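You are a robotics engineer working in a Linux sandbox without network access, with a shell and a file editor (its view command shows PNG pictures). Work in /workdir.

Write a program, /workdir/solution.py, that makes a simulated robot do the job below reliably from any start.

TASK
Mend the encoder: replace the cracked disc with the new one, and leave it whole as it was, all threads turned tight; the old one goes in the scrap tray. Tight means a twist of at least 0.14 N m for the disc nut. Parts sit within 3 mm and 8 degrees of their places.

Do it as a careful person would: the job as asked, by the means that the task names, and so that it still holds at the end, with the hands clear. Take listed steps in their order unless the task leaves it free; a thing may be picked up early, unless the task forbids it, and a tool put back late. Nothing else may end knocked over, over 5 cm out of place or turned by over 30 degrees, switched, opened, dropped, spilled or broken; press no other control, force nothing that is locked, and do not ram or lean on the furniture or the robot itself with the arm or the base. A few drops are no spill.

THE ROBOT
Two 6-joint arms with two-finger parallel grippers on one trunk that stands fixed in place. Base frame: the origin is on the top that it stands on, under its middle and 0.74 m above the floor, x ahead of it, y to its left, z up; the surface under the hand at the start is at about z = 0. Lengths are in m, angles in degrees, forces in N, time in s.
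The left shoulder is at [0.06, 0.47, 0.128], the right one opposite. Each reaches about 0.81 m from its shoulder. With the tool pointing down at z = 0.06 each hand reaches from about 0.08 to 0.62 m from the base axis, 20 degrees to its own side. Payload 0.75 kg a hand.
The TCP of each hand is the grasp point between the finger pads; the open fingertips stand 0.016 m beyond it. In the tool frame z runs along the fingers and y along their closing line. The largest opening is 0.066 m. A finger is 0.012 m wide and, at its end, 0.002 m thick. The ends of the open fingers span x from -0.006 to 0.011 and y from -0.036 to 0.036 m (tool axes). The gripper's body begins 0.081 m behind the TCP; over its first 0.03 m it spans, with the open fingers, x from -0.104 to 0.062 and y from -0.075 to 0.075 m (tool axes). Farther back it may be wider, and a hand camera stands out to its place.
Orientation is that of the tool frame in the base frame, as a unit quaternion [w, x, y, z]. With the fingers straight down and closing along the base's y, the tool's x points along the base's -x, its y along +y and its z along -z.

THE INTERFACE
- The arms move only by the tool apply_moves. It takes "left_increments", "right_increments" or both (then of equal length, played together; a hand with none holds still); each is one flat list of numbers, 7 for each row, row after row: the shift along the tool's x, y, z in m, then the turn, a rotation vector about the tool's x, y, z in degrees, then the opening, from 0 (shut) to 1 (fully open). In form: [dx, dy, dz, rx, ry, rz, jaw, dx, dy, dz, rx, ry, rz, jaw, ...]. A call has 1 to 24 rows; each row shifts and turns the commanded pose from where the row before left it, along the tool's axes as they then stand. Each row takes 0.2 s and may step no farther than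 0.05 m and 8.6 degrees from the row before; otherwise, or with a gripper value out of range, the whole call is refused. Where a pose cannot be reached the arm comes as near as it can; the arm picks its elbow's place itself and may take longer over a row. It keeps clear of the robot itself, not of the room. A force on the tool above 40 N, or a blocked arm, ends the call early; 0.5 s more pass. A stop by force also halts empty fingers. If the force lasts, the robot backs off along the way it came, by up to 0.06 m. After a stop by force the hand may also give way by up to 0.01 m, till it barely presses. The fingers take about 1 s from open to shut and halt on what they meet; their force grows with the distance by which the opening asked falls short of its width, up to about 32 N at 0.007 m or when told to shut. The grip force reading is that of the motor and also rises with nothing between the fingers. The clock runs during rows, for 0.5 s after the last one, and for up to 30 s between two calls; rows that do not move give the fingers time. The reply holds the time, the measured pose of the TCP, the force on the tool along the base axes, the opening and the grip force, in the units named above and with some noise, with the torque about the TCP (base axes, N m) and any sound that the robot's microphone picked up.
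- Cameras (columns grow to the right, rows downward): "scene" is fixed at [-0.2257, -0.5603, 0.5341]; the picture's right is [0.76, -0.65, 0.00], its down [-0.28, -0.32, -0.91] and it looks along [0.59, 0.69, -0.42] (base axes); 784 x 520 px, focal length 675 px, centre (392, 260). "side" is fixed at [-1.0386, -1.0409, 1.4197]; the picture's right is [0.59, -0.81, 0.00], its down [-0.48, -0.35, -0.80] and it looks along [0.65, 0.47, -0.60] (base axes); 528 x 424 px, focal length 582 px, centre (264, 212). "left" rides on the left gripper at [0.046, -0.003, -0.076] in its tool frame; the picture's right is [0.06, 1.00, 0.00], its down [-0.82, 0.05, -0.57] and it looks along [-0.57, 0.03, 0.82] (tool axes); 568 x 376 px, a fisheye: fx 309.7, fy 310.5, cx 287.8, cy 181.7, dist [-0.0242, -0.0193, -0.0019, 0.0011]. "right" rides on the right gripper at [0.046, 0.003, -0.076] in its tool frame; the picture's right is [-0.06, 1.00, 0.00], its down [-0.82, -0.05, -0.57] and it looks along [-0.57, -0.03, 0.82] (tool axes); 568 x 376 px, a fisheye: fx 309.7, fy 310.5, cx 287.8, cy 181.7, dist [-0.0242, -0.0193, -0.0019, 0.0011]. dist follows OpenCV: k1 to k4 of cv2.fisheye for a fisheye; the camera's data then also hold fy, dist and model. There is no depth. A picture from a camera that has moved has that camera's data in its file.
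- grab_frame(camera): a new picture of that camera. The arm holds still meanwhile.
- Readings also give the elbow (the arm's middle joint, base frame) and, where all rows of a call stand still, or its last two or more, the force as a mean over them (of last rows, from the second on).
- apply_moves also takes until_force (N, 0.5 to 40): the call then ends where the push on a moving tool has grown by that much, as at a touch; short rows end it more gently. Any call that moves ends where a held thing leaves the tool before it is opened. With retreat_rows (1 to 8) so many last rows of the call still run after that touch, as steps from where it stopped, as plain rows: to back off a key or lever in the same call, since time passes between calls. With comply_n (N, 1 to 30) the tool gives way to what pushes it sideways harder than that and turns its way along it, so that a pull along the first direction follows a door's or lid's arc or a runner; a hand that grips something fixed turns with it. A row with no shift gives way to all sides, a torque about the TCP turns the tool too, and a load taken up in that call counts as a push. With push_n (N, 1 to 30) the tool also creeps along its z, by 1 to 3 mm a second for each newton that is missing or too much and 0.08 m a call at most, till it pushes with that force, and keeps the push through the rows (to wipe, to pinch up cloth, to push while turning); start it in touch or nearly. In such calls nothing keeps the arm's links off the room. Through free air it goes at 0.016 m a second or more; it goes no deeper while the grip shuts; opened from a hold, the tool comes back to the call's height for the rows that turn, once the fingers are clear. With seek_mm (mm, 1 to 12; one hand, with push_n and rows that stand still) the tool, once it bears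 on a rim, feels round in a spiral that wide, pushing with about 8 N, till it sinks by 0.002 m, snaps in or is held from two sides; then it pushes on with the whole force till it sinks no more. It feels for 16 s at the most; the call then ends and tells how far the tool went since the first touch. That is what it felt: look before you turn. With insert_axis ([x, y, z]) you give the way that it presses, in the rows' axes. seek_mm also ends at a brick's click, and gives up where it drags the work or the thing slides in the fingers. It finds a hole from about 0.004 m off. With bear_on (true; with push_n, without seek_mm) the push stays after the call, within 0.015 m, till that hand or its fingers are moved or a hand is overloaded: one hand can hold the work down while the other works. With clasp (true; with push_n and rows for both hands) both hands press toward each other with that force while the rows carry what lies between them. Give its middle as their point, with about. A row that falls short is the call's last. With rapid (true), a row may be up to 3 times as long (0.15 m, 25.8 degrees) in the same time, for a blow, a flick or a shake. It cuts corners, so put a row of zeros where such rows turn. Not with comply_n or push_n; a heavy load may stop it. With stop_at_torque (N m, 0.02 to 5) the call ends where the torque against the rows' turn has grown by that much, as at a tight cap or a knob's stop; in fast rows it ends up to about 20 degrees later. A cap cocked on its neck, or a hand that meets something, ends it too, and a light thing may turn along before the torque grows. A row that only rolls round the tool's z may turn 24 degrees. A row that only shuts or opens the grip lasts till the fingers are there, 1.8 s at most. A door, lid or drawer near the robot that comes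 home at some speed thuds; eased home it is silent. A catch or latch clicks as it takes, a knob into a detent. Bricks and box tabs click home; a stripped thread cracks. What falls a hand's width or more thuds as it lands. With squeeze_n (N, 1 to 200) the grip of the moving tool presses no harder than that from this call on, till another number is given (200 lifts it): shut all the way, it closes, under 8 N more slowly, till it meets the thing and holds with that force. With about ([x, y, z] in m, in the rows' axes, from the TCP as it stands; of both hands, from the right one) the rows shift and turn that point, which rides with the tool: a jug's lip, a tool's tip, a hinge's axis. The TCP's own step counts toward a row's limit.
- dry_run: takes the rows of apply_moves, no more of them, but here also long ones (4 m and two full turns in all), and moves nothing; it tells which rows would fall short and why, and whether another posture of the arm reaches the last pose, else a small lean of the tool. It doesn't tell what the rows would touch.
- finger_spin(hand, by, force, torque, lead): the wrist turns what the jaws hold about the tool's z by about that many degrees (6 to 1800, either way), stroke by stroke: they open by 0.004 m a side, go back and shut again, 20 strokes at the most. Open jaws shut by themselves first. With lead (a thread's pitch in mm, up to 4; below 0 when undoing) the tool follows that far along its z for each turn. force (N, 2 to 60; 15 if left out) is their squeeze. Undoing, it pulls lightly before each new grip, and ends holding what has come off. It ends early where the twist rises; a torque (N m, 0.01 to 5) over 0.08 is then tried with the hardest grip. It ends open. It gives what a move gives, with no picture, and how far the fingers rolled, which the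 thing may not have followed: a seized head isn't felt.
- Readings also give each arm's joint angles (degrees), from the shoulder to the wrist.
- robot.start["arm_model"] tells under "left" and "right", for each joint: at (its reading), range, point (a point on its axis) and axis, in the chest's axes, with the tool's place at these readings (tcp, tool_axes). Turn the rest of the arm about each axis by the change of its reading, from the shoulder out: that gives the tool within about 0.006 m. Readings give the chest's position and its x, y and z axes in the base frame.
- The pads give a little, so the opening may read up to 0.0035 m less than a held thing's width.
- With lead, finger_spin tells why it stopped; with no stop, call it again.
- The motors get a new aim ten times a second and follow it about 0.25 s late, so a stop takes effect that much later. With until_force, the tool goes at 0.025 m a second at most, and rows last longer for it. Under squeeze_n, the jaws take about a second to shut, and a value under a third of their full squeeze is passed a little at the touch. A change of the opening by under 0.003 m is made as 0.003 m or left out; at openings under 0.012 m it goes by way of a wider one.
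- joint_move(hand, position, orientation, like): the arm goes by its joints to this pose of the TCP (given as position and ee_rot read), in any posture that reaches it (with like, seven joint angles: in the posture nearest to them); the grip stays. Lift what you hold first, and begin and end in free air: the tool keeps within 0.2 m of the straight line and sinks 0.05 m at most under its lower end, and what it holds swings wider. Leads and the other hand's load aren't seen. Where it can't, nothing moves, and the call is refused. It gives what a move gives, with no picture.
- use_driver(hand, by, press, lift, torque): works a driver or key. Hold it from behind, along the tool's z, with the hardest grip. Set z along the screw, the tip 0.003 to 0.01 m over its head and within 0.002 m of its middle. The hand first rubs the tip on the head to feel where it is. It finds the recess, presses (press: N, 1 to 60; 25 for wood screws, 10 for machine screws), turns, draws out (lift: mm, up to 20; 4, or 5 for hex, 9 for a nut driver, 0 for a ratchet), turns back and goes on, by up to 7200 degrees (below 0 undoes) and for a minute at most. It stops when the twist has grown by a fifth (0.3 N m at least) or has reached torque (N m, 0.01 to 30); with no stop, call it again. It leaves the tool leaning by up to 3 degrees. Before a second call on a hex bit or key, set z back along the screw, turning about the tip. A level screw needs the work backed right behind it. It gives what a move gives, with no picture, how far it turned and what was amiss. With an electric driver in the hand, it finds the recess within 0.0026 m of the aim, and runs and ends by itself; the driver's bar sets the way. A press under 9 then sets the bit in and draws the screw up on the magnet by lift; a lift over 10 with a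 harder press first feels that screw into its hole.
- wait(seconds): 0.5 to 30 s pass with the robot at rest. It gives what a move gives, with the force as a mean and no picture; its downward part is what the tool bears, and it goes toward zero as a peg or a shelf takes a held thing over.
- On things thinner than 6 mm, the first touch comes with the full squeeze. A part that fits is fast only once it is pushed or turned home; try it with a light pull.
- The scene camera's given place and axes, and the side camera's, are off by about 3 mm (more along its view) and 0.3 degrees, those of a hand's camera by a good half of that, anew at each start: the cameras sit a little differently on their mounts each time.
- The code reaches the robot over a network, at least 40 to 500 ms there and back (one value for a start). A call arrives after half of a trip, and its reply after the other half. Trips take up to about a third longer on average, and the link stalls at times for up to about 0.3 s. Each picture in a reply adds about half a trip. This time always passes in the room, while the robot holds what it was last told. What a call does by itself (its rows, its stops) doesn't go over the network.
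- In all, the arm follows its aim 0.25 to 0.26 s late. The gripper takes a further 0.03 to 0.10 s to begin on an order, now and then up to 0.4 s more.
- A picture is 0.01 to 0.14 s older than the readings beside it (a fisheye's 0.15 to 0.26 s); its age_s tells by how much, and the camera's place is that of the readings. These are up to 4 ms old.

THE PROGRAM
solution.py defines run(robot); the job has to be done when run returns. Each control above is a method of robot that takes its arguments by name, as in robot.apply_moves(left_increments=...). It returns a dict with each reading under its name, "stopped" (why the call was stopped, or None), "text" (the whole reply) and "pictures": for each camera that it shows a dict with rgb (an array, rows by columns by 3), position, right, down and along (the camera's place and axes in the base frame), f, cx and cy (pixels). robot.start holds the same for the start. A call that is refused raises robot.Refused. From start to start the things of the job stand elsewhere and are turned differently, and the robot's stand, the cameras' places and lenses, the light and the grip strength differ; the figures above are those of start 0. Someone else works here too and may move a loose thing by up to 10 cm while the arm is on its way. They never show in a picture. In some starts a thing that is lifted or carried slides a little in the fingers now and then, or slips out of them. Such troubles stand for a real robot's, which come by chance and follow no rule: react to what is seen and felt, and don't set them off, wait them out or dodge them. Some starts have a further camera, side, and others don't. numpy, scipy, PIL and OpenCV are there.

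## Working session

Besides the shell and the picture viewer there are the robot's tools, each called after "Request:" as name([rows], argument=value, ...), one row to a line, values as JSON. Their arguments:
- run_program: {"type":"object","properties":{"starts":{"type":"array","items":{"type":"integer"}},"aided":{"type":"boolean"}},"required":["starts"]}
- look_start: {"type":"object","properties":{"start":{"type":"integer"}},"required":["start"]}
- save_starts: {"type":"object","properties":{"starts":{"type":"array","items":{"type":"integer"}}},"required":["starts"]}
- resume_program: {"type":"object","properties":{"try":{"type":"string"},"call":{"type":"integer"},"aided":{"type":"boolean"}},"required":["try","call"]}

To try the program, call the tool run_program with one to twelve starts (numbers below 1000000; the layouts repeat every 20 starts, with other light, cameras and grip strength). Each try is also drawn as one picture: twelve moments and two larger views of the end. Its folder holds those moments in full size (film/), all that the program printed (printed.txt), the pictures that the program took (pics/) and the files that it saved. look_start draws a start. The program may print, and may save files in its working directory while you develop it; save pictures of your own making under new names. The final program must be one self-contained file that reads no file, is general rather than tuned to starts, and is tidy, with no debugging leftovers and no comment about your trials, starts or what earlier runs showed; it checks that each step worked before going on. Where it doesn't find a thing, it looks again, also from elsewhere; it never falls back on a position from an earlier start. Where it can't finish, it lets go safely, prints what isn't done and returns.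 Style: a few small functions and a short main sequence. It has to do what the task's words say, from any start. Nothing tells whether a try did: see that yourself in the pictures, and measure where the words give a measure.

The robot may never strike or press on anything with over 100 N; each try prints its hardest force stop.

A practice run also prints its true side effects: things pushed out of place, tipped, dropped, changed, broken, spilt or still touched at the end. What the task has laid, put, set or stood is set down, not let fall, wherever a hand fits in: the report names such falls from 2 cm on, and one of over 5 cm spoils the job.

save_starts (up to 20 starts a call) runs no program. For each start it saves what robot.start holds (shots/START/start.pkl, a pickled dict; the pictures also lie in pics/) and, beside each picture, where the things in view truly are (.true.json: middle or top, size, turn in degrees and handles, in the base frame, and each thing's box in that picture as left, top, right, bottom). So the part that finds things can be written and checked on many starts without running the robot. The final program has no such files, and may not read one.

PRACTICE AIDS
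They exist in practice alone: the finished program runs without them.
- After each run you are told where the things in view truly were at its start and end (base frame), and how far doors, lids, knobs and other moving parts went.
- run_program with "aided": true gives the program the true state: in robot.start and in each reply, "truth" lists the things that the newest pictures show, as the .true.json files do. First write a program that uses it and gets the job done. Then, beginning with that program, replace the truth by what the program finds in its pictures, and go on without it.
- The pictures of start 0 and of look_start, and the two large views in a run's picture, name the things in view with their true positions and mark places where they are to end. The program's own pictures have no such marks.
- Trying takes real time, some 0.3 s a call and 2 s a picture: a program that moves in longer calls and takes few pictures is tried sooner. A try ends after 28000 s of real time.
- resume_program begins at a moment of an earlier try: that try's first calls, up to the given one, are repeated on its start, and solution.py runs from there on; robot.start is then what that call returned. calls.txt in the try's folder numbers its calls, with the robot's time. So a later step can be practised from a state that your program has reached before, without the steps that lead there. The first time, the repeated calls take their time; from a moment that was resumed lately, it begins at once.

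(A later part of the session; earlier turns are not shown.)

```bash
cd /workdir/dev; cut -c1-220 ../runs/024_start0/printed.txt
```

```text
[9s #7]    servo 2 [0.91 1.   1.   1.  ] [290.17 -61.98 141.6 ] [ 0.38 -4.07  0.69]
[9s #7] first fix right [280.6  -62.93  -0.  ] [0.   0.   0.69] bias [-2.33  0.62 -1.16  4.03  1.43 -1.75]
[20s #14]    servo 6 [1.   0.48 1.   0.96] [264.69 -72.9  129.22] [-0.28 -0.28 -2.87]
[20s #14] first fix left [280.6  -62.93  -0.  ] [0.   0.   0.69] bias [-1.35 -1.05  1.14  0.1   0.28  2.23]
[20s #14]    sight 3 new disc [ 158. -506.  312. -230.] [0.59 0.95] 0.95
[20s #14]    sight 4 new disc [ 312. -228.  480. -278.] [0.96 0.47] 0.96
[20s #14] found new disc [ 312. -228.    0.] ([0.305, -0.232, 0.011], -68.0, 0)
[27s #17]    servo 12 [1.   1.   1.   0.98] [282.28 -68.39 129.53] [-0.23  0.46  0.59]
[29s #19]    servo 13 [1.   1.   1.   0.97] [280.27 -63.81 129.94] [0.04 0.04 0.71]
[37s #24]   # 24 heard: pop
[37s #24] grip cover gap 54.2 [ 1.02  0.76 34.92]
[44s #28] choose [ 184. -208.    0.] [ 184. -208.    0.]
[55s #34] set down cover [ 183.2  -208.98    1.74] [ 1.  -0.3  4.3] ([0.178, -0.221, 0.023], -91.0, 0)
[66s #41]    servo 15 [1. 1. 1.] [280.86 -63.32 129.73] [-0.15 -0.13  0.74]
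[68s #43]    servo 16 [0.99 0.99 1.  ] [280.6  -62.34 130.43] [ 0.1  -0.05  0.66]
[75s #48] grip nut gap 20.7 [ 0.73 -0.19 18.56]
[78s #49] stroke level 127.6 twist 0.05 gap 20.7 [ -0.05   0.52 127.48] ([0.275, -0.07, 0.135], 136.0, 0)
[86s #54] grip nut gap 20.7 [ 0.88 -0.22 17.94]
[89s #55] stroke level 128.5 twist 0.02 gap 20.7 [ -1.38  -0.8  128.39] ([0.275, -0.07, 0.136], 106.0, 0)
[96s #59] grip nut gap 20.7 [ 1.39 -0.64 17.77]
[99s #60] stroke level 129.5 twist -0.01 gap 20.7 [ -0.12   0.32 129.04] ([0.275, -0.07, 0.136], 75.0, 0)
[107s #65] grip nut gap 20.7 [ 2.74  0.41 18.55]
[110s #66] stroke level 130.4 twist 0.01 gap 20.7 [ -0.21   0.32 130.4 ] ([0.275, -0.07, 0.137], 44.0, 0)
[117s #70] grip nut gap 20.7 [ 0.22 -1.38 18.74]
[120s #71] stroke level 131.3 twist 0.02 gap 20.7 [ -0.18   0.21 130.96] ([0.275, -0.07, 0.138], 11.0, 0)
[128s #76] grip nut gap 20.7 [ 1.92 -0.72 18.79]
[132s #77] stroke level 132.2 twist 0.03 gap 20.7 [  0.52   0.59 132.12] ([0.275, -0.07, 0.139], -25.0, 0)
[149s #89] grip nut gap 20.3 [ 1.07  0.19 21.32]
[153s #90] stroke level 133.1 twist -0.02 gap 20.3 [  0.83   1.82 132.98] ([0.275, -0.07, 0.14], -58.0, 1)
[164s #97] choose [ 112. -128.    0.] [ 112. -128.    0.]
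[175s #103] set down nut [ 115.21 -124.94    1.17] [-0.6  0.   7.2] ([0.114, -0.138, 0.007], 90.0, 1)
[186s #110]    servo 18 [1. 1. 1.] [280.66 -63.2  129.83] [-0.05  0.08  0.72]
[188s #112]    servo 19 [0.96 1.   1.  ] [280.51 -62.65 130.2 ] [0.01 0.   0.82]
[191s #114] grip cracked disc gap 16.8 [ 1.49  0.74 19.6 ]
[198s #118] choose [152.  32.   0.] [152.  32.   0.]
[213s #126] set down cracked disc [153.3   35.41  -1.59] [-1.1 -3.4  6.2] ([0.15, 0.026, 0.007], -52.0, 0)
[228s #134]    sight 21 cracked disc [156.  28.] [0.85] 0.85
[228s #134]    measure 21 cracked disc [1.  1.  1.  0.9] [157.99  29.47   0.  ] [ 0.24 -0.38  0.  ]
[230s #136]    measure 22 cracked disc [1.   1.   0.96 0.34] [157.88  29.22   1.13] [ 0.43 -0.45 -0.  ]
[236s #140] grip cracked disc gap 16.8 [ 2.07 -0.67 20.75]
[243s #144] choose [302. 181.   4.] [301.54 174.31   4.  ]
[254s #150] set down cracked disc [303.94 172.78   4.86] [0.1 1.6 8.3] ([0.302, 0.164, 0.011], -81.0, 0)
[260s #154]    sight 24 cracked disc [304. 174.] [0.91] 0.91
[260s #154] scrap check [(array([304., 174.,   0.]), array([0.], dtype=float32))]
[267s #158]    sight 25 new disc [ 312. -224.  480. -268.  482. -222.] [0.96 0.52 0.51] 0.96
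[267s #158]    measure 25 new disc [1.   1.   0.71 0.88] [ 313.16 -224.61    3.92] [ 0.02 -0.34  0.  ]
[269s #160]    measure 26 new disc [1.  1.  0.8 0.8] [ 313.52 -223.86    3.46] [-0.14 -0.87  0.  ]
[273s #162] grip new disc gap 16.4 [ 1.99 -0.45 20.  ]
[281s #167]    servo 27 [1. 1. 1.] [280.23 -63.11 129.65] [-0.04 -0.12  0.63]
[281s #167]    measure 27 new disc [0.91 0.93 0.62 0.03] [280.34 -61.69 157.12] [ 0.18 -0.43  0.32]
[281s #167] line up [-0.26  1.24 17.12] [ 0.18 -0.43  0.32] in hand [ 1.86 -0.26 18.59] ([0.274, -0.069, 0.164], -68.0, 0)
[286s #171]    servo 28 [1. 1. 1.] [280.96 -62.75 130.31] [0.03 0.08 0.57]
[286s #171]    measure 28 new disc [0.93 0.83 0.64 0.03] [279.53 -63.06 140.99] [ 0.14 -0.53  0.34]
[286s #171] line up [-1.08 -0.13  0.99] [ 0.14 -0.53  0.34] in hand [ 2.06 -0.19 17.99] ([0.274, -0.07, 0.148], -68.0, 0)
[289s #174]    servo 29 [1.   0.97 1.  ] [280.79 -62.84 129.81] [-0.02 -0.02  0.79]
[289s #174]    measure 29 new disc [0.97 0.9  0.63 0.03] [280.81 -63.56 138.26] [ 0.27 -0.52 -0.03]
[289s #174] line up [ 0.2  -0.62 -1.74] [ 0.27 -0.52 -0.03] in hand [ 2.05 -0.16 18.02] ([0.275, -0.071, 0.145], -68.0, 1)
[293s #177] lowered [  0.35  -1.36 126.2 ] [-1.5 -1.6  1. ] ([0.275, -0.071, 0.133], -68.0, 1)
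[298s #180] pressed [  0.43  -0.39 113.34] [-0.5 -0.2  8.1] ([0.275, -0.07, 0.12], -69.0, 1)
[301s #183]    servo 30 [1. 1. 1.] [280.57 -63.2  130.18] [0.01 0.09 0.63]
[301s #183]    measure 30 new disc [0.98 0.79 0.8  0.64] [280.67 -63.42 113.85] [-0.25  0.5   0.  ]
[301s #183] check [ 0.06 -0.49  0.85] 0.5610874373251457 ([0.275, -0.07, 0.12], -69.0, 0)
[308s #188]    sight 31 nut [ 120. -124.] [0.91] 0.91
[308s #188]    measure 31 nut [0.95 1.  ] [ 117.68 -124.94    0.84] [ 0.15 -0.29  0.  ]
[310s #190]    measure 32 nut [0.74 1.  ] [ 117.57 -124.47    0.49] [ 0.39 -0.74 -0.  ]
[314s #192] grip nut gap 20.7 [ 1.22 -0.03 18.59]
[322s #197]    servo 33 [0.99 1.   1.  ] [280.39 -62.79 129.81] [ 0.08 -0.22  0.77]
[322s #197]    measure 33 nut [0.75 0.91] [281.3  -61.21 156.53] [ 0.44  0.19 -0.14]
[322s #197] line up [ 0.7   1.72 16.53] [ 0.44  0.19 -0.14] in hand [ 1.27 -0.18 18.23] ([0.275, -0.068, 0.164], 60.0, 1)
[324s #199]    servo 34 [0.99 1.   1.  ] [280.87 -62.45 130.27] [-0.04  0.17  0.66]
[324s #199]    measure 34 nut [0.78 0.95] [279.54 -63.56 138.  ] [ 0.24  0.13 -0.23]
[324s #199] line up [-1.07 -0.63 -2.  ] [ 0.24  0.13 -0.23] in hand [ 1.47 -0.15 17.97] ([0.274, -0.071, 0.145], 60.0, 1)
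[328s #203]    servo 35 [1. 1. 1.] [280.66 -63.32 129.63] [ 0.08 -0.08  0.59]
[328s #203]    measure 35 nut [0.74 0.91] [281.63 -62.55 140.69] [ 0.51  0.09 -0.22]
[328s #203] line up [1.02 0.38 0.69] [ 0.51  0.09 -0.22] in hand [ 1.1  -0.21 18.46] ([0.275, -0.07, 0.148], 60.0, 1)
[332s #207]    servo 36 [1.   0.99 1.  ] [280.65 -62.73 130.49] [-0.07  0.06  0.7 ]
[332s #207]    measure 36 nut [0.74 1.  ] [279.76 -63.04 138.95] [ 0.35  0.16 -0.12]
[332s #207] line up [-0.85 -0.11 -1.05] [ 0.35  0.16 -0.12] in hand [ 1.36 -0.15 18.12] ([0.274, -0.07, 0.146], 60.0, 1)
[337s #210] lowered [ -0.1   -0.03 131.97] [-0.2 -0.3  7.5] ([0.275, -0.07, 0.139], 63.0, 0)
[340s #211] stroke level 132.2 twist -0.07 gap 20.7 [ -0.45  -0.13 131.54] ([0.275, -0.07, 0.139], -38.0, 0)
[352s #219] grip nut gap 20.7 [ 1.52  0.51 18.35]
[361s #220] stroke level 131.3 twist -0.06 gap 20.7 [ -0.29   0.2  131.31] ([0.275, -0.07, 0.138], -4.0, 0)
[368s #224] grip nut gap 20.7 [ 0.83  0.05 18.87]
[374s #225] stroke level 130.4 twist -0.06 gap 20.3 [ -0.35  -0.06 130.27] ([0.275, -0.07, 0.137], 31.0, 0)
[381s #229] grip nut gap 20.3 [ 1.37  0.83 19.16]
[387s #230] stroke level 129.5 twist -0.03 gap 20.3 [ -0.43   0.27 129.92] ([0.275, -0.07, 0.136], 62.0, 0)
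[394s #234] grip nut gap 20.3 [ 0.79  0.65 18.97]
[400s #235] stroke level 128.6 twist -0.04 gap 20.3 [ -0.07   0.47 128.46] ([0.275, -0.07, 0.136], 93.0, 0)
[409s #241] grip nut gap 20.3 [ 1.55  0.16 20.68]
[415s #242] stroke level 127.7 twist -0.04 gap 20.3 [ -0.41   0.26 129.33] ([0.275, -0.07, 0.135], 123.0, 0)
[423s #247] grip nut gap 20.3 [ 1.15 -0.44 17.56]
[428s #248]   # 248 stopped in row 19 (right hand): the torque grew by the amount asked; the commanded pose is now the measured one
[428s #248] stroke level 127.0 twist 0.12 gap 20.3 [ -0.13   0.28 127.29] ([0.275, -0.07, 0.134], -121.0, 0)
[429s #249] twist [0.   0.15]
[430s #250] twist [0.   0.15 0.18]
[431s #251] twist [0.   0.15 0.18 0.2 ]
[432s #252] twist [0.   0.15 0.18 0.2  0.22]
[433s #253] twist [0.   0.15 0.18 0.2  0.22 0.26]
[444s #261]    sight 37 cover [ 190. -210.] [0.96] 0.96
[444s #261]    measure 37 cover [0.97] [ 182.95 -210.88    2.67] [-0.07 -0.12  0.  ]
[448s #264]    measure 38 cover [0.98] [ 182.95 -209.9     2.11] [-0.08 -0.    0.  ]
[451s #266] grip cover gap 54.2 [ 0.63  0.47 34.68]
[459s #271]    servo 39 [1. 1. 1.] [280.38 -63.37 128.94] [-0.01  0.12  1.11]
[459s #271]    measure 39 cover [0.93] [281.3  -62.23 153.34] [-0.56  0.1  -0.46]
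[459s #271] line up [ 0.69  0.7  40.34] [-0.56  0.1  -0.46] in hand [ 0.47 -0.08 35.36] ([0.276, -0.069, 0.176], -91.0, 1)
[463s #274]    servo 40 [1. 1. 1.] [280.74 -62.33 131.06] [-0.1  -0.1   0.29]
[463s #274]    measure 40 cover [0.96] [280.78 -63.67 113.98] [-0.24  0.17  0.03]
[463s #274] line up [ 0.17 -0.73  0.98] [-0.24  0.17  0.03] in hand [ 0.46 -0.08 35.34] ([0.275, -0.071, 0.137], -91.0, 0)
[466s #276] lowered [ -0.11  -0.31 101.  ] [0.4 0.6 6. ] ([0.275, -0.07, 0.125], -91.0, 2)
[468s #277] pressed [ -0.01   0.23 100.09] [ 0.   0.3 13.3] ([0.275, -0.069, 0.124], -90.0, 0)
[471s #280]    servo 41 [1.   1.   1.   0.97] [280.39 -63.37 130.53] [-0.02  0.1   0.71]
[471s #280]    measure 41 cover [0.98] [280.52 -62.88 100.11] [0.07 0.12 0.  ]
[471s #280] check [-0.08  0.05  0.11] 0.1382388782522683 ([0.275, -0.07, 0.124], -90.0, 0)
```

```bash
cd /workdir; ls; ls dev; ls runs | tail -5; wc -l dev/p*.py; cat dev/build.sh; cat dev/devwrap.py
```

```text
__pycache__
dev
pics
runs
shots
solution.py
start0
_resume.py
ba0.py
base.py
build.sh
calls.py
db.py
db2.py
dbg.py
devwrap.py
e1.py
e10.py
e11.py
e12.py
e13.py
e14.py
e15.py
e16.py
e17.py
e18.py
e19.py
e2.py
e3.py
e4.py
e5.py
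e6.py
e7.py
e8.py
e9.py
jt.py
kin.py
load.py
mkresume.py
mont.py
notes.py
p1_geom.py
p2_view.py
p3_models.py
p4_arm.py
p5_bench.py
p6_job.py
plot.py
servocal.py
tipcal.py
tips0.py
tq.py
vis.py
020_start0
021_start0
022_start0
023_start0
024_start0
   56 dev/p1_geom.py
  222 dev/p2_view.py
   91 dev/p3_models.py
  262 dev/p4_arm.py
  245 dev/p5_bench.py
  263 dev/p6_job.py
   15 dev/plot.py
 1154 total
#!/bin/bash
# build.sh [experiment file] : practice build with the logging wrapper
cd /workdir/dev
parts="p1_geom.py p2_view.py p3_models.py p4_arm.py"
for f in p5_bench.py p6_job.py; do [ -f $f ] && parts="$parts $f"; done
cat $parts > /tmp/lib.py
if [ "$1" = final ]; then cat $parts > ../solution.py; else cat $parts $1 devwrap.py > ../solution.py; fi
python3 -m py_compile ../solution.py && wc -l ../solution.py


# ---- practice only
import pickle, atexit, time as _time
np.set_printoptions(suppress=True, precision=2, linewidth=220)
DEV = dict(calls=[], views=[], truth={}, clock=0)
class Logged:
    def __init__(s, robot):
        s.robot, s.start, s.Refused = robot, robot.start, robot.Refused
        DEV['start'] = {k: v for k, v in robot.start.items() if k != 'pictures'}
        s.note(robot.start)
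    def note(s, r):
        for t in r.get('truth') or []: DEV['truth'][t['name']] = t
        DEV['clock'] = r.get('clock', DEV['clock'])
    def __getattr__(s, name):
        def call(**kw):
            snapshot(); r = getattr(s.robot, name)(**kw); s.note(r)
            DEV['calls'].append((name, kw, {k: v for k, v in r.items() if k != 'pictures'}))
            extra = [l for l in r['text'].split('\n') if l.startswith(('heard', 'stopped'))]
            if extra: say('  #', len(DEV['calls']), ' | '.join(extra)[:150])
            return r
        return call
def say(*a): print(f"[{DEV['clock']:.0f}s #{len(DEV['calls'])}]", *a)
def true(name):
    t = DEV['truth'].get({'nut': 'disc nut', 'cover': 'encoder cover'}.get(name, name)); return t and (t['centre'], t['yaw'], t['tilt'])
_look = Arm.view
def _view(self, picture, joints):
    v = _look(self, picture, joints)
    v.number = len(DEV['views'])
    DEV['views'].append(dict(picture=dict(picture, rgb=cv2.imencode('.png', picture['rgb'])[1]), bench=self.bench, tool=v.tool, mount=self.mount, gap=self.gap, hand=self.hand, joints=joints, bias=self.bias, call=len(DEV['calls']),
                             held=self.held and self.held.name, in_hand=self.in_hand, truth=dict(DEV['truth'])))
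    return v
Arm.view = _view
_shift = Arm.shift
DEV['shifts'] = []
def _logged_shift(self, target, *a, **k):
    q0, l0 = self.joints, self.lead; goal = self.aim(target)
    try: _shift(self, target, *a, **k)
    finally: DEV['shifts'].append(dict(hand=self.hand, q0=q0, lead0=l0, goal=goal, q1=self.joints, lead1=self.lead, off=moved(self.tool,TIPS)-moved(target,TIPS), k=k, stopped=self.stopped, call=len(DEV['calls']), F=self.force))
Arm.shift = _logged_shift
DEV['notes'] = []
def note(view, name, frame): DEV['notes'].append((view.number, name, frame, view.tool))
DEV['states'] = {}
def keep(bench): DEV_BENCH.append(bench)
DEV_BENCH = []
def snapshot():
    if not DEV_BENCH: return
    b = DEV_BENCH[0]
    DEV['states'][len(DEV['calls'])] = dict(
        servo=b.servo, worker=b.worker and b.worker.hand,
        things={t.name: (t.place, t.fitted, t.level, t.lost) for t in b.parts},
        arms={a.hand: dict(bias=a.bias, lead=a.lead, opening=a.opening, held=a.held and a.held.name, in_hand=a.in_hand, bench=a.bench, mount=a.mount) for a in b.arms})
    DEV['maps'] = dict(bare=b.bare, low=b.low, red=b.red, clearance=b.clearance)
_run = run
def run(robot):
    try: _run(Logged(robot))
    finally: snapshot(); pickle.dump(DEV, open('dev.pkl', 'wb'))
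```

```bash
cd /workdir/dev; cat p1_geom.py p2_view.py p3_models.py
```

```text
"""Replaces the cracked disc of a servo encoder.

The arms are soft and read their pose some degrees wrong, so each precise step is measured with the
hand camera against a model of the servo. Lengths are in m and angles in degrees. A pose is a 4 x 4
matrix, and the origin of a part is the middle of its underside.
"""
import cv2
import numpy as np
from scipy.ndimage import map_coordinates
from scipy.spatial.transform import Rotation


class Trouble(Exception):
    """A step can't be done."""


class Mishap(Trouble):
    """A step went wrong and may be tried again."""


# ---------------------------------------------------------------- geometry

def pose(place=(0, 0, 0), turn=(0, 0, 0)):
    """The pose at a place, turned by a rotation vector."""
    out = np.eye(4)
    out[:3, :3] = Rotation.from_rotvec(turn, degrees=True).as_matrix()
    out[:3, 3] = place
    return out


def moved(frame, points):
    return np.asarray(points, float) @ frame[:3, :3].T + frame[:3, 3]


def turn_of(matrix):
    return Rotation.from_matrix(matrix[:3, :3]).as_rotvec(degrees=True)


def tilt_of(frame):
    """The angle between a frame's z and straight up."""
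    return np.degrees(np.arccos(np.clip(frame[2, 2], -1, 1)))


def ring(radius, z, count=48):
    angles = np.linspace(0, 2 * np.pi, count, endpoint=False)
    return np.c_[radius * np.cos(angles), radius * np.sin(angles), np.full(count, z)]


def drum(radius, low, high, bevel=0.0):
    return np.vstack([ring(radius, low), ring(radius, high - bevel), ring(radius - bevel, high)])


def block(half_x, half_y, low, high, corner=0.0, bevel=0.0):
    round_ = drum(corner + 1e-6, low, high, bevel)
    return round_ + np.sign(round_ + [1e-9, 1e-9, 0]) * [half_x - corner, half_y - corner, 0]


# ---------------------------------------------------------------- pictures

CELL = 0.002
MAP = np.dstack([*np.meshgrid(np.arange(-0.12, 0.56, CELL), np.arange(-0.56, 0.56, CELL), indexing='ij')])
MAP = np.dstack([MAP, np.zeros(MAP.shape[:2])])
FINGER = np.array([[0.0085, 0, 0.016], [-0.002, 0, 0.016], [0.0085, 0.0025, 0.016], [-0.016, 0, -0.055],
                   [0.0145, 0.03, -0.015], [0.024, 0.05, -0.045], [-0.016, 0.05, -0.06], [0.026, 0, -0.045]])


def colours_of(rgb):
    """Brightness, blue against yellow, and red against green."""
    r, g, b = np.moveaxis(rgb, -1, 0)
    return np.stack([(r + g + b) / 3, b - (r + g) / 2, r - g], axis=-1)


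def bench_colour(pictures):
    """The commonest bright colour at the top of some pictures, where they show the bench."""
    pixels = np.vstack([cv2.blur(p['rgb'].astype(np.float32), (3, 3))[:100, 60:-60].reshape(-1, 3) for p in pictures])
    pixels = pixels[pixels.sum(axis=1) > np.percentile(pixels.sum(axis=1), 35)]
    colour = np.median(pixels, axis=0)
    for width in (0.08, 0.04, 0.04):
        light, blue, red = colours_of(pixels / colour).T
        colour = np.median(pixels[np.hypot(blue, red) < width * light], axis=0)
    return colour


def camera_pose(picture):
    out = pose(picture['position'])
    out[:3, :3] = Rotation.from_matrix(np.c_[picture['right'], picture['down'], picture['along']]).as_matrix()
    return out


class View:
    """A hand camera's picture, with its colours taken relative to the bench's."""

    def __init__(self, picture, bench, tool, mount, gap):
        rgb = cv2.GaussianBlur(picture['rgb'].astype(np.float32), (0, 0), 0.7)
        relative = rgb / np.float32(bench)
        clipped = np.clip((rgb - 240) / 10, 0, 1)
        self.colours = colours_of(relative + clipped * (relative.max(axis=2, keepdims=True) - relative))
        self.focal = np.array([picture['f'], picture['fy']])
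        self.centre = np.array([picture['cx'], picture['cy']]) - 0.5
        self.dist = np.r_[np.asarray(picture['dist'])[::-1], 1.0]
        self.mount, self.gap = mount, gap
        self.set_tool(tool)
        self.blind = cv2.dilate((picture['rgb'].max(axis=2) < 6).astype(np.uint8), np.ones((7, 7)))
        self.fingers = self.masked([moved(tool, (FINGER + [0, gap / 2, 0]) * [1, side, 1]) for side in (1, -1)])

    def hide(self, bodies):
        self.blind = self.masked(bodies, 5)

    def set_tool(self, tool):
        self.tool, self.frame = tool, tool @ self.mount

    def pixels(self, points):
        x = (points - self.frame[:3, 3]) @ self.frame[:3, :3]
        off = np.hypot(x[..., 0], x[..., 1]) + 1e-12
        angle = np.minimum(np.arctan2(off, x[..., 2]), 1.4)
        return x[..., :2] * (angle * np.polyval(self.dist, angle ** 2) / off)[..., None] * self.focal + self.centre

    def on_level(self, pixel, z):
        """Where a pixel's ray meets the level z."""
        flat = (np.asarray(pixel) - self.centre) / self.focal
        angle = off = np.linalg.norm(flat) + 1e-12
        for _ in range(10):
            angle = off / np.polyval(self.dist, angle ** 2)
        ray = self.frame[:3, :3] @ np.r_[flat * np.sin(angle) / off, np.cos(angle)]
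        return self.frame[:3, 3] + ray * (z - self.frame[2, 3]) / min(ray[2], -1e-3)

    def sample(self, image, pixels):
        return map_coordinates(image, [pixels[..., 1], pixels[..., 0]], order=1, mode='nearest')

    def shows(self, points, pixels, behind=(), margin=3):
        """Which points are in the picture, and hidden neither by the fingers nor by these bodies."""
        height, width = self.blind.shape
        u, v = np.round(pixels[..., 0]).astype(int), np.round(pixels[..., 1]).astype(int)
        inside = (u > 2) & (u < width - 3) & (v > 2) & (v < height - 3)
        u, v = u.clip(0, width - 1), v.clip(0, height - 1)
        between = np.abs((points - self.tool[:3, 3]) @ self.tool[:3, 1]) < self.gap / 2 + 0.001
        return inside & (self.masked(behind, margin)[v, u] == 0) & (between | (self.fingers[v, u] == 0))

    def outline(self, body):
        """Points along the outline of a convex body, a few pixels apart."""
        rays = body - self.frame[:3, 3]
        ahead = rays.mean(axis=0) / np.linalg.norm(rays.mean(axis=0))
        side = np.cross(ahead, self.frame[:3, 1])
        flat = np.c_[rays @ side, rays @ np.cross(ahead, side)] / np.maximum(rays @ ahead, 1e-3)[:, None]
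        corners = body[cv2.convexHull(flat.astype(np.float32), returnPoints=False)[:, 0]]
        return self.trace(np.vstack([corners, corners[:1]]))

    def trace(self, line):
        run = np.r_[0, np.cumsum(np.linalg.norm(np.diff(self.pixels(line), axis=0), axis=1))]
        steps = np.linspace(0, run[-1], max(12, int(run[-1] / 3)), endpoint=False)
        return np.stack([np.interp(steps, run, line[:, k]) for k in range(3)], axis=1)

    def from_above(self, z, behind=()):
        """Brightness and the two tints on the MAP's cells at the level z, and which cells are in sight."""
        points = MAP + [0, 0, z]
        pixels = self.pixels(points).astype(np.float32)
        light, blue, red = np.moveaxis(cv2.remap(cv2.blur(self.colours, (2, 2)), pixels, None, cv2.INTER_LINEAR), -1, 0)
        steep = np.linalg.norm(points - self.frame[:3, 3], axis=-1) < 1.7 * (self.frame[2, 3] - z)
        return light, blue / (light + 0.03), red / (light + 0.03), steep & self.shows(points, pixels, behind, 6)

    def masked(self, bodies, margin=3):
        """The blind mask with what these convex bodies hide added to it."""
        mask = self.blind.copy()
        for body in bodies:
            polygon = [np.round(self.pixels(self.outline(body))).astype(np.int32)]
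            cv2.fillPoly(mask, polygon, 1)
            cv2.polylines(mask, polygon, True, 1, 2 * margin)
        return mask


class Edge:
    """The outline of a convex body, or an open line, with a colour that is higher inside.

    The colour is given by weights on the three of colours_of; without one, any change counts.
    """

    def __init__(self, body, colour=None, step=0.05, behind=(), noise=2.0, closed=True):
        self.body, self.colour, self.step = np.asarray(body, float), colour, step
        self.behind, self.noise, self.closed = behind, noise, closed

    def visible(self, view, frame):
        """The points that are in sight, their pixels and their inward normals."""
        body = moved(frame, self.body)
        points = view.outline(body) if self.closed else view.trace(body)
        pixels = view.pixels(points)
        along = np.gradient(pixels, axis=0)
        normals = along[:, ::-1] * [-1, 1] / (np.linalg.norm(along, axis=1, keepdims=True) + 1e-9)
        normals *= np.sign(np.sum(normals * (pixels.mean(axis=0) - pixels)))
        keep = view.shows(points, pixels, [moved(frame, b) for b in self.behind])
        return points[keep], pixels[keep], normals[keep]

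    def rise(self, view, pixels, normals, reach):
        """How much the colour rises across the pixels, in steps of the brightness round them."""
        change = np.stack([view.sample(view.colours[..., k], pixels + reach * normals)
                           - view.sample(view.colours[..., k], pixels - reach * normals) for k in range(3)], axis=-1)
        step = self.step * (0.1 + view.sample(view.colours[..., 0], pixels).mean(axis=-1, keepdims=True))
        if self.colour is None:
            return np.linalg.norm(change * [1, 2, 2], axis=-1) / step
        return change @ np.asarray(self.colour, float) / step

    def match(self, view, frame, span):
        """The points in sight, where the picture has them, along which normals, and whether it has."""
        points, pixels, normals = self.visible(view, frame)
        offsets = np.arange(-span - 0.5, span + 0.6, 0.5)
        rise = self.rise(view, pixels[:, None] + offsets[:, None] * normals[:, None], normals[:, None], 1.0)
        peaks = (rise[:, 1:-1] >= rise[:, :-2]) & (rise[:, 1:-1] > rise[:, 2:])
        merit = np.where(peaks, rise[:, 1:-1], 0) * np.exp(-0.5 * (offsets[1:-1] / span) ** 2)
        best, rows = merit.argmax(axis=1) + 1, np.arange(len(points))
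        before, peak, after = rise[rows, best - 1], rise[rows, best], rise[rows, best + 1]
        shift = offsets[best] + 0.25 * np.clip((before - after) / (before - 2 * peak + after - 1e-9), -1, 1)
        return points, pixels + shift[:, None] * normals, normals, peaks[rows, best - 1] & (peak > 1)


class Spots:
    """Small dark spots."""

    def __init__(self, points, behind, noise=0.35):
        self.points, self.behind, self.noise = np.asarray(points, float), behind, noise

    def match(self, view, frame, span):
        points = moved(frame, self.points)
        points = points[view.shows(points, view.pixels(points), [moved(frame, b) for b in self.behind], 6)]
        light = np.log(view.colours[..., 0] + 0.05)
        dark = cv2.GaussianBlur(light, (0, 0), 2.4) - cv2.GaussianBlur(light, (0, 0), 1.2)
        steps = np.arange(-span - 1, span + 1.1, 0.25)
        grid = np.stack(np.meshgrid(steps, steps), axis=-1).reshape(-1, 2)
        around = view.pixels(points)[:, None] + grid
        depth = view.sample(dark, around)
        weights = np.maximum(depth - 0.7 * depth.max(axis=1, keepdims=True), 0) + 1e-12
        found = np.sum(around * weights[..., None], axis=1) / weights.sum(axis=1, keepdims=True)
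        seen = (depth.max(axis=1) > 0.02) & (np.abs(grid[depth.argmax(axis=1)]).max(axis=1) < span + 0.8)
        return (np.repeat(points, 2, axis=0), np.repeat(found, 2, axis=0),
                np.tile(np.eye(2), (len(points), 1)), np.repeat(seen, 2))


def about(pivot, change):
    """A small motion: a shift, and a turn about the pivot."""
    return pose(pivot + change[:3], change[3:]) @ pose(-pivot)


def fit(view, marks, frame, spread, spans=(6, 3, 2), pivot=(0, 0, 0)):
    """Moves a model from its expected pose onto the picture.

    spread says by how much each of the six coordinates may be off. Gives the pose and, for each
    mark, the share of its visible points that agree with the picture.
    """
    pivot, spread, change = moved(frame, pivot), np.asarray(spread, float), np.zeros(6)
    for span in spans:
        found = [mark.match(view, about(pivot, change * spread) @ frame, span) for mark in marks]
        points, targets, normals, seen = (np.concatenate(column) for column in zip(*found))
        points = moved(np.linalg.inv(about(pivot, change * spread)), points)
        noise = np.concatenate([np.full(len(f[0]), mark.noise) for mark, f in zip(marks, found)])

        def misses(c):
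            return np.sum((view.pixels(moved(about(pivot, c * spread), points)) - targets) * normals, axis=1)

        for _ in range(4):
            miss = misses(change)
            slopes = np.stack([(misses(change + 1e-3 * unit) - miss) / 1e-3 for unit in np.eye(6)], axis=1)
            weights = seen / noise ** 2 / (1 + (miss / (0.4 * span)) ** 2)
            change -= np.linalg.solve(slopes.T * weights @ slopes + np.eye(6), slopes.T @ (weights * miss) + change)
    agree = np.split(seen & (np.abs(misses(change)) < 1.2), np.cumsum([len(f[0]) for f in found])[:-1])
    return about(pivot, change * spread) @ frame, [a.mean() if len(a) else 0.0 for a in agree]


def search(view, marks, frame, motions, reach=2.0):
    """The pose, out of the expected one moved by each motion, whose edges suit the picture best."""
    score = np.zeros(len(motions))
    for mark in marks:
        points, pixels, normals = mark.visible(view, frame)
        if len(points) > 5:
            keep = slice(None, None, 1 + len(points) // 40)
            points = np.einsum('mij,nj->mni', motions[:, :3, :3], points[keep]) + motions[:, None, :3, 3]
            pixels = view.pixels(points)
            rise = np.clip(mark.rise(view, pixels, normals[keep], reach), 0, 3)
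            score += np.mean(rise * view.shows(points, pixels), axis=1)
    return motions[score.argmax()] @ frame, score.max()


# ---------------------------------------------------------------- the servo and its parts

FINGERTIP = np.array([[0.0093, 0.012, 0.004], [0.0082, 0.002, 0.016], [0.0082, 0, 0.016],
                      [-0.0017, 0, 0.016], [-0.0038, 0, 0.004]])
MOTOR = block(0.028, 0.028, 0.0402, 0.1, 0.003, 0.0025)
PLATE = block(0.0446, 0.0596, 0, 0.006)
SCREWS = [(x, y, 0.0073) for x in (-0.0361, 0.0361) for y in (-0.0512, 0.0512)]
SHAFT_TOP = 0.135
PITCH = 0.001


def within(value, low, high, soft=0.06):
    return np.clip(np.minimum(value - low, high - value) / soft + 0.5, 0, 1)


def is_red(light, blue, red):
    return within(red, 0.4, 9)


def is_green(light, blue, red):
    return within(red, -9, -0.2) * within(blue, -9, 0.25)


def is_bench(light, blue, red):
    return within(blue, -0.07, 0.05, 0.03) * within(red, -0.06, 0.06, 0.03) * within(light, 0.42, 9)


def is_ground(*tints):
    return np.minimum(is_bench(*tints) + is_red(*tints) + is_green(*tints), 1)


def is_blue(light, blue, red):
    return within(blue, 0.3, 9)


def is_brass(light, blue, red):
    return within(blue, -9, -0.4) * within(red, -0.05, 0.4)


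def is_copper(light, blue, red):
    return within(blue, -0.42, -0.1) * within(red, 0.1, 0.4)


def is_steel(light, blue, red):
    grain = cv2.blur(np.abs(light - cv2.blur(light, (5, 5))), (3, 3)) / (light + 0.1)
    return np.maximum(within(blue, 0.04, 9, 0.04), within(grain, 0.04, 9, 0.04)) * within(red, -0.18, 0.1) * within(blue, -0.1, 0.3)


class Part:
    """A round part of the encoder, and where it was last known to be.

    width is the fingers' gap on it and grip the TCP's height over its underside. Its underside
    meets the servo at the height mouth, and is home at the height seat.
    """

    def __init__(self, name, bodies, marks, tint, width, grip, squeeze, mouth, seat, fitted=True):
        self.name, self.bodies, self.marks, self.tint = name, bodies, marks, tint
        self.radius, self.height = np.vstack(bodies).max(axis=0)[1:]
        self.width, self.grip, self.squeeze, self.mouth, self.seat = width, grip, squeeze, mouth, seat
        self.fitted, self.level = fitted, seat
        self.place, self.lost = None, not fitted


def make_cover():
    body = drum(0.02745, 0, 0.046, 0.0003)
    return Part('cover', [body], [Edge(body, (0, 1, -1), 0.1)], is_blue, 0.054, 0.036, 20, 0.108, 0.1)


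def make_nut():
    body = drum(0.01065, 0, 0.014)
    marks = [Edge(body, (0, -1, 0), 0.04), Edge(ring(0.0033, 0.014), None, 0.05)]
    return Part('nut', [body], marks, is_brass, 0.0207, 0.0195, 200, SHAFT_TOP, 0.127)


def make_disc(name, tint, fitted):
    plate, hub = drum(0.021, 0, 0.0012), drum(0.009, 0.0012, 0.014)
    marks = [Edge(plate, None, 0.06, [hub]), Edge(ring(0.0045, 0.014), None, 0.06),
             Edge(ring(0.009, 0.0137), None, 0.04), Edge(ring(0.0145, 0.0012), (1, 0, 0), 0.04, [hub], 4.0)]
    return Part(name, [plate, hub], marks, tint, 0.017, 0.021, 25, SHAFT_TOP, 0.113, fitted)


def servo_marks(cover_on):
    if cover_on:
        top = [drum(0.02745, 0.1, 0.146, 0.0003)]
    else:
        top = [drum(0.022, 0.105, 0.116), drum(0.012, 0.116, 0.149)]
    marks = [Edge(MOTOR, (-1, 0, 0), 0.1, top), Edge(PLATE, (0, 1, 0), 0.02, [MOTOR] + top, 3.0),
             Spots(SCREWS, [MOTOR] + top)]
    return marks + [Edge(top[0], (0, 1, -1), 0.1)] * cover_on
```

```bash
cd /workdir/dev; cat p4_arm.py
```

```text
# ---------------------------------------------------------------- an arm

JOINTS = [0, 1, 3, 4, 5, 6]
FULL_OPENING = 0.066
PAD = 0.0015
TIPS = (PAD, 0, 0.016)
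SLACK = np.r_[0.0001, 0.0001, 0.0015, np.radians([1.6, 1.6, 1.6])]
DEAD_BAND = np.array([0.09, 1.0, 0.36, 0.1, 0.18, 0.18])
SAG = np.array([0, 0.7, -0.2, 0, 0, 0])
STRETCH = 0.592
ROLL_LIMIT = 165
SAFE_HEIGHT = 0.2
FELT = 7
ROUGHLY = dict(across=0.01, height=0.012, angle=3)


def upright(place, yaw=0.0):
    """A pose of the tool with the fingers straight down."""
    return pose(place, (0, 0, yaw)) @ np.diag([-1.0, 1.0, -1.0, 1.0])


class Arm:
    """An arm, steered in true coordinates.

    Its joints truly stand at their readings plus a bias, which the pictures tell. Each sticks until
    its command leads it by its dead band; lead keeps track of where in that band the command lies.
    """

    def __init__(self, robot, hand):
        self.robot, self.hand = robot, hand
        model, chest = robot.start['arm_model'][hand], np.array(robot.start['chest position'])
        self.zero, self.points = np.array(model['at'])[JOINTS], np.array(model['point'])[JOINTS] + chest
        self.axes = np.array(model['axis'])[JOINTS]
        self.axes /= np.linalg.norm(self.axes, axis=1, keepdims=True)
        self.home = pose(model['tcp'] + chest, turn_of(np.array(model['tool_axes']).T))
        self.shoulder, self.side = self.points[1], np.sign(self.points[1, 1])
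        self.bias, self.lead = np.zeros(6), np.zeros(6)
        self.opening, self.held, self.in_hand = FULL_OPENING, None, None
        self.read(robot.start)
        self.bench, self.mount = None, None

    def forward(self, joints, spot=(0, 0, 0)):
        """The tool's pose at these joint angles, and how a spot on it moves per degree of each."""
        chain, columns = np.eye(4), []
        for point, axis, angle in zip(self.points, self.axes, joints - self.zero):
            columns.append((moved(chain, point), chain[:3, :3] @ axis))
            chain = chain @ about(point, np.r_[0, 0, 0, axis * angle])
        tool = chain @ self.home
        return tool, np.radians([np.r_[np.cross(axis, moved(tool, spot) - point), axis] for point, axis in columns]).T

    def inverse(self, target, joints):
        for _ in range(40):
            tool, slopes = self.forward(joints)
            miss = np.r_[target[:3, 3] - tool[:3, 3], np.radians(turn_of(target @ np.linalg.inv(tool)))]
            if np.linalg.norm(miss) < 1e-6:
                break
            step = np.linalg.solve(slopes.T @ slopes + 1e-8 * np.eye(6), slopes.T @ miss)
            joints = joints + step * min(1, 15 / np.abs(step).max())
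            joints[2] = max(joints[2], 5)
        return joints

    def read(self, reply):
        w, x, y, z = reply[self.hand + '_ee_rot']
        self.reading = pose(reply[self.hand + '_position'], Rotation.from_quat([x, y, z, w]).as_rotvec(degrees=True))
        self.joints = self.inverse(self.reading, np.array(reply[self.hand + '_joint angles'])[JOINTS])
        self.gap = reply[self.hand + '_finger_gap']
        self.force = np.array(reply[self.hand + '_wrist_force'])
        self.twist = np.array(reply[self.hand + '_wrist_torque']) @ self.reading[:3, 2]
        self.stopped, self.text = reply['stopped'], reply['text']

    @property
    def tool(self):
        return self.forward(self.joints + self.bias)[0]

    @property
    def place(self):
        return self.tool[:3, 3]

    @property
    def yaw(self):
        return np.degrees(np.arctan2(-self.tool[0, 1], self.tool[1, 1]))

    def reaches(self, target):
        wrist = moved(target @ np.linalg.inv(self.home), self.points[4])
        return np.linalg.norm(wrist - self.shoulder) < STRETCH

    def leaned(self, target):
        """The pose, with the tool leaning outward as far as the arm needs to get there."""
        across = np.cross(target[:3, 3] - self.shoulder, [0, 0, 1])
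        for angle in range(0, 46, 3):
            out = about(target[:3, 3], np.r_[0, 0, 0, angle * across / np.linalg.norm(across)]) @ target
            if self.reaches(out):
                break
        return out

    def aim(self, target):
        """The joints' readings for a pose. The stiffer joints stay put where the others come near enough."""
        goal = self.inverse(target, self.joints + self.bias) - self.bias
        slopes = self.forward(goal + self.bias, TIPS)[1] / SLACK[:, None]
        wanted = slopes @ (goal - self.joints)
        for moving in ([0, 4], [0, 3, 4, 5], [0, 2, 4], [0, 2, 3, 4, 5]):
            change = np.zeros(6)
            change[moving] = np.linalg.lstsq(slopes[:, moving], wanted, rcond=None)[0]
            left = wanted - slopes @ change
            if max(np.linalg.norm(left[:3]), np.linalg.norm(left[3:])) < 1:
                return self.joints + change
        return goal

    @staticmethod
    def taken_up(motion, lead):
        way = np.sign(motion)
        return np.where(np.abs(motion) > 0.06, way * np.maximum(DEAD_BAND, way * lead), lead * [1, 0, 1, 1, 1, 1])

    def play(self, rows, free=True, **options):
        """Runs rows of six increments and an opening, and notes how far the command then leads."""
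        frame, before = self.forward(self.joints + self.lead - SAG)[0], self.reading
        flat = [float(value) for row in rows for value in (*row[:6], np.clip(row[6] / FULL_OPENING, 0, 1))]
        self.read(self.robot.apply_moves(**{self.hand + '_increments': flat}, **options))
        for row in rows:
            frame = frame @ pose(row[:3], row[3:6])
        if 'push_n' in options:
            frame = pose(self.reading[:3, 3] - before[:3, 3]) @ frame
        self.lead = self.inverse(frame, self.joints) - self.joints + SAG
        if 'measured one' in (self.stopped or ''):
            self.lead = SAG.copy()
        elif free or self.stopped:
            self.lead = self.lead.clip(-DEAD_BAND, DEAD_BAND)
        if self.held and self.gap < self.held.width - 0.006:
            part, self.held = self.held, None
            part.place, part.lost = self.place * [1, 1, 0], True
            raise Mishap(f'the {part.name} slipped out of the fingers')

    def drive(self, goal, speed=0.04, rest=2, **options):
        """One straight move toward these joint readings, with the dead bands taken up first."""
        lead = self.taken_up(goal - self.joints, self.lead)
        now, taut, end = (self.forward(q - SAG)[0] for q in (self.joints + self.lead, self.joints + lead, goal + lead))
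        way, turn = end[:3, 3] - taut[:3, 3], turn_of(end @ np.linalg.inv(taut))
        count = int(np.ceil(max(np.linalg.norm(way) / speed, np.linalg.norm(turn) / 7, 1e-3)))
        steps = np.r_[np.ones(count), [0.5, 0.2] if np.linalg.norm(way) > 0.015 else []]
        frames = [now] + [pose(now[:3, 3] + 0.5 * (taut - now)[:3, 3], turn_of(taut))] * int(np.linalg.norm((taut - now)[:3, 3]) > 0.04)
        frames += [about(taut[:3, 3], np.r_[way, turn] * share) @ taut for share in np.r_[0, np.cumsum(steps)] / steps.sum()]
        changes = [np.linalg.inv(a) @ b for a, b in zip(frames, frames[1:])] + [np.eye(4)] * rest
        rows = [[*change[:3, 3], *turn_of(change), self.opening] for change in changes]
        for first in range(0, len(rows), 24):
            self.play(rows[first:first + 24], **options)
            if self.stopped:
                break

    def shift(self, target, **options):
        self.drive(self.aim(target), **options)

    def dip(self, depth):
        """Lowers the tool by the shoulder alone. That is straight down at the shaft, which is as high as the shoulder."""
        self.drive(self.joints - np.eye(6)[1] * depth / self.forward(self.joints)[1][2, 1], speed=0.003, free=False)

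    def miss(self, target):
        """How far the fingertips are from a pose: across, in height, and in angle."""
        off = moved(self.tool, TIPS) - moved(target, TIPS)
        return np.hypot(*off[:2]), abs(off[2]), np.linalg.norm(turn_of(target @ np.linalg.inv(self.tool)))

    def go(self, target, across=0.002, height=0.003, angle=2.2, tries=5, **options):
        """Moves until the tool reads to be at the pose."""
        for _ in range(tries):
            if np.all(np.less(self.miss(target), (across, height, angle))):
                return True
            self.shift(target, **options)
            if self.stopped:
                return False
        return np.all(np.less(self.miss(target), (across, height, angle)))

    def travel(self, target, **limits):
        """Goes to a pose, over the top of the servo unless it is near."""
        if self.miss(target)[0] > 0.03 or self.miss(target)[2] > 25:
            for frame in (self.tool, target):
                if frame[2, 3] < SAFE_HEIGHT:
                    self.shift(self.leaned(pose((0, 0, SAFE_HEIGHT - frame[2, 3])) @ frame), rest=0)
        self.go(self.leaned(target), **limits)

    def rest(self):
        self.travel(upright((0.25, 0.33 * self.side, 0.28)), **ROUGHLY)

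    def rise(self, height, **options):
        self.shift(self.leaned(pose((0, 0, height)) @ self.tool), **options)

    def roll(self, to, advance=0.0, pace=24, **options):
        """Rolls the last joint to this angle about the pads' middle, advancing by so much for each turn."""
        angle = to - self.joints[5]
        count = int(np.ceil(abs(angle) / pace))
        step = about(np.array([PAD, 0, 0]), np.array([0, 0, advance / 360, 0, 0, 1]) * angle / count)
        self.play([[*step[:3, 3], *turn_of(step), self.opening]] * count, **options)

    def hold(self, rows, **options):
        self.play([[0, 0, 0, 0, 0, 0, self.opening]] * rows, **options)

    def jaws(self, opening, **options):
        self.opening = opening
        self.hold(1, **options)

    def picture(self):
        return self.robot.grab_frame(camera=self.hand)['pictures'][self.hand]

    def calibrate(self, shots):
        """Learns the bench's colour and, from the fingertips, the camera's true place on the hand."""
        pictures = [picture for picture, _ in shots]
        mounts = [np.linalg.inv(self.forward(joints)[0]) @ camera_pose(picture) for picture, joints in shots]
        self.bench = bench_colour(pictures)
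        self.mount = pose(np.median([m[:3, 3] for m in mounts], axis=0), np.median([turn_of(m) for m in mounts], axis=0))
        lightest = dict(pictures[0], rgb=np.max([p['rgb'] for p in pictures], axis=0))
        view = View(lightest, self.bench, np.eye(4), self.mount, self.gap)
        view.fingers[:] = 0
        tips = [Edge((FINGERTIP + [0, self.gap / 2, 0]) * [1, side, 1], (-1, 0, 0), 0.15, noise=1.0, closed=False) for side in (1, -1)]
        steps = np.arange(-0.006, 0.0061, 0.0005)
        seen, _ = search(view, tips, np.eye(4), np.array([pose((x, y, 0)) for x in steps for y in steps]))
        seen, agree = fit(view, tips, seen, [0.002, 0.002, 0.002, 0, 0, 0], (4, 3, 2))
        if min(agree) > 0.6:
            self.mount = np.linalg.inv(seen) @ self.mount

    def view(self, picture, joints):
        return View(picture, self.bench, self.forward(joints + self.bias)[0], self.mount, self.gap)

    def look(self):
        return self.view(self.picture(), self.joints)

    def anchor(self, view, joints, seen, true):
        """Sets the bias so that what the view has seen at one pose lies at its true one."""
        view.set_tool(true @ np.linalg.inv(seen) @ view.tool)
        self.bias = self.inverse(view.tool, joints + self.bias) - joints

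    def load(self):
        """The bodies of the held part, as they lie now."""
        return [moved(self.tool @ self.in_hand, body) for body in self.held.bodies] if self.held else []


    def underside(self):
        return (self.tool @ self.in_hand)[:3, 3]

    def holding_at(self, place, yaw):
        """The tool's pose that has the held part upright at this place."""
        return pose(place, (0, 0, yaw)) @ np.linalg.inv(self.in_hand)

    def press(self, force):
        """Lets the tool sink until it bears on something."""
        still = 0
        for _ in range(12):
            before = self.place[2]
            self.hold(5, push_n=force)
            still = still + 1 if before - self.place[2] < 0.001 else 0
            if still > (0 if self.force[2] > FELT else 2):
                break

    def is_stopped(self, depth):
        """Whether something keeps the tool from going this far down, or up. It feels in small steps."""
        start, way = self.place[2], np.sign(depth)
        for _ in range(16):
            before = self.place[2]
            self.dip(0.0025 * way)
            if (start - self.place[2]) / depth > 1:
                return False
            if self.force[2] * way > FELT and abs(before - self.place[2]) < 0.001:
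                break
        return True
```

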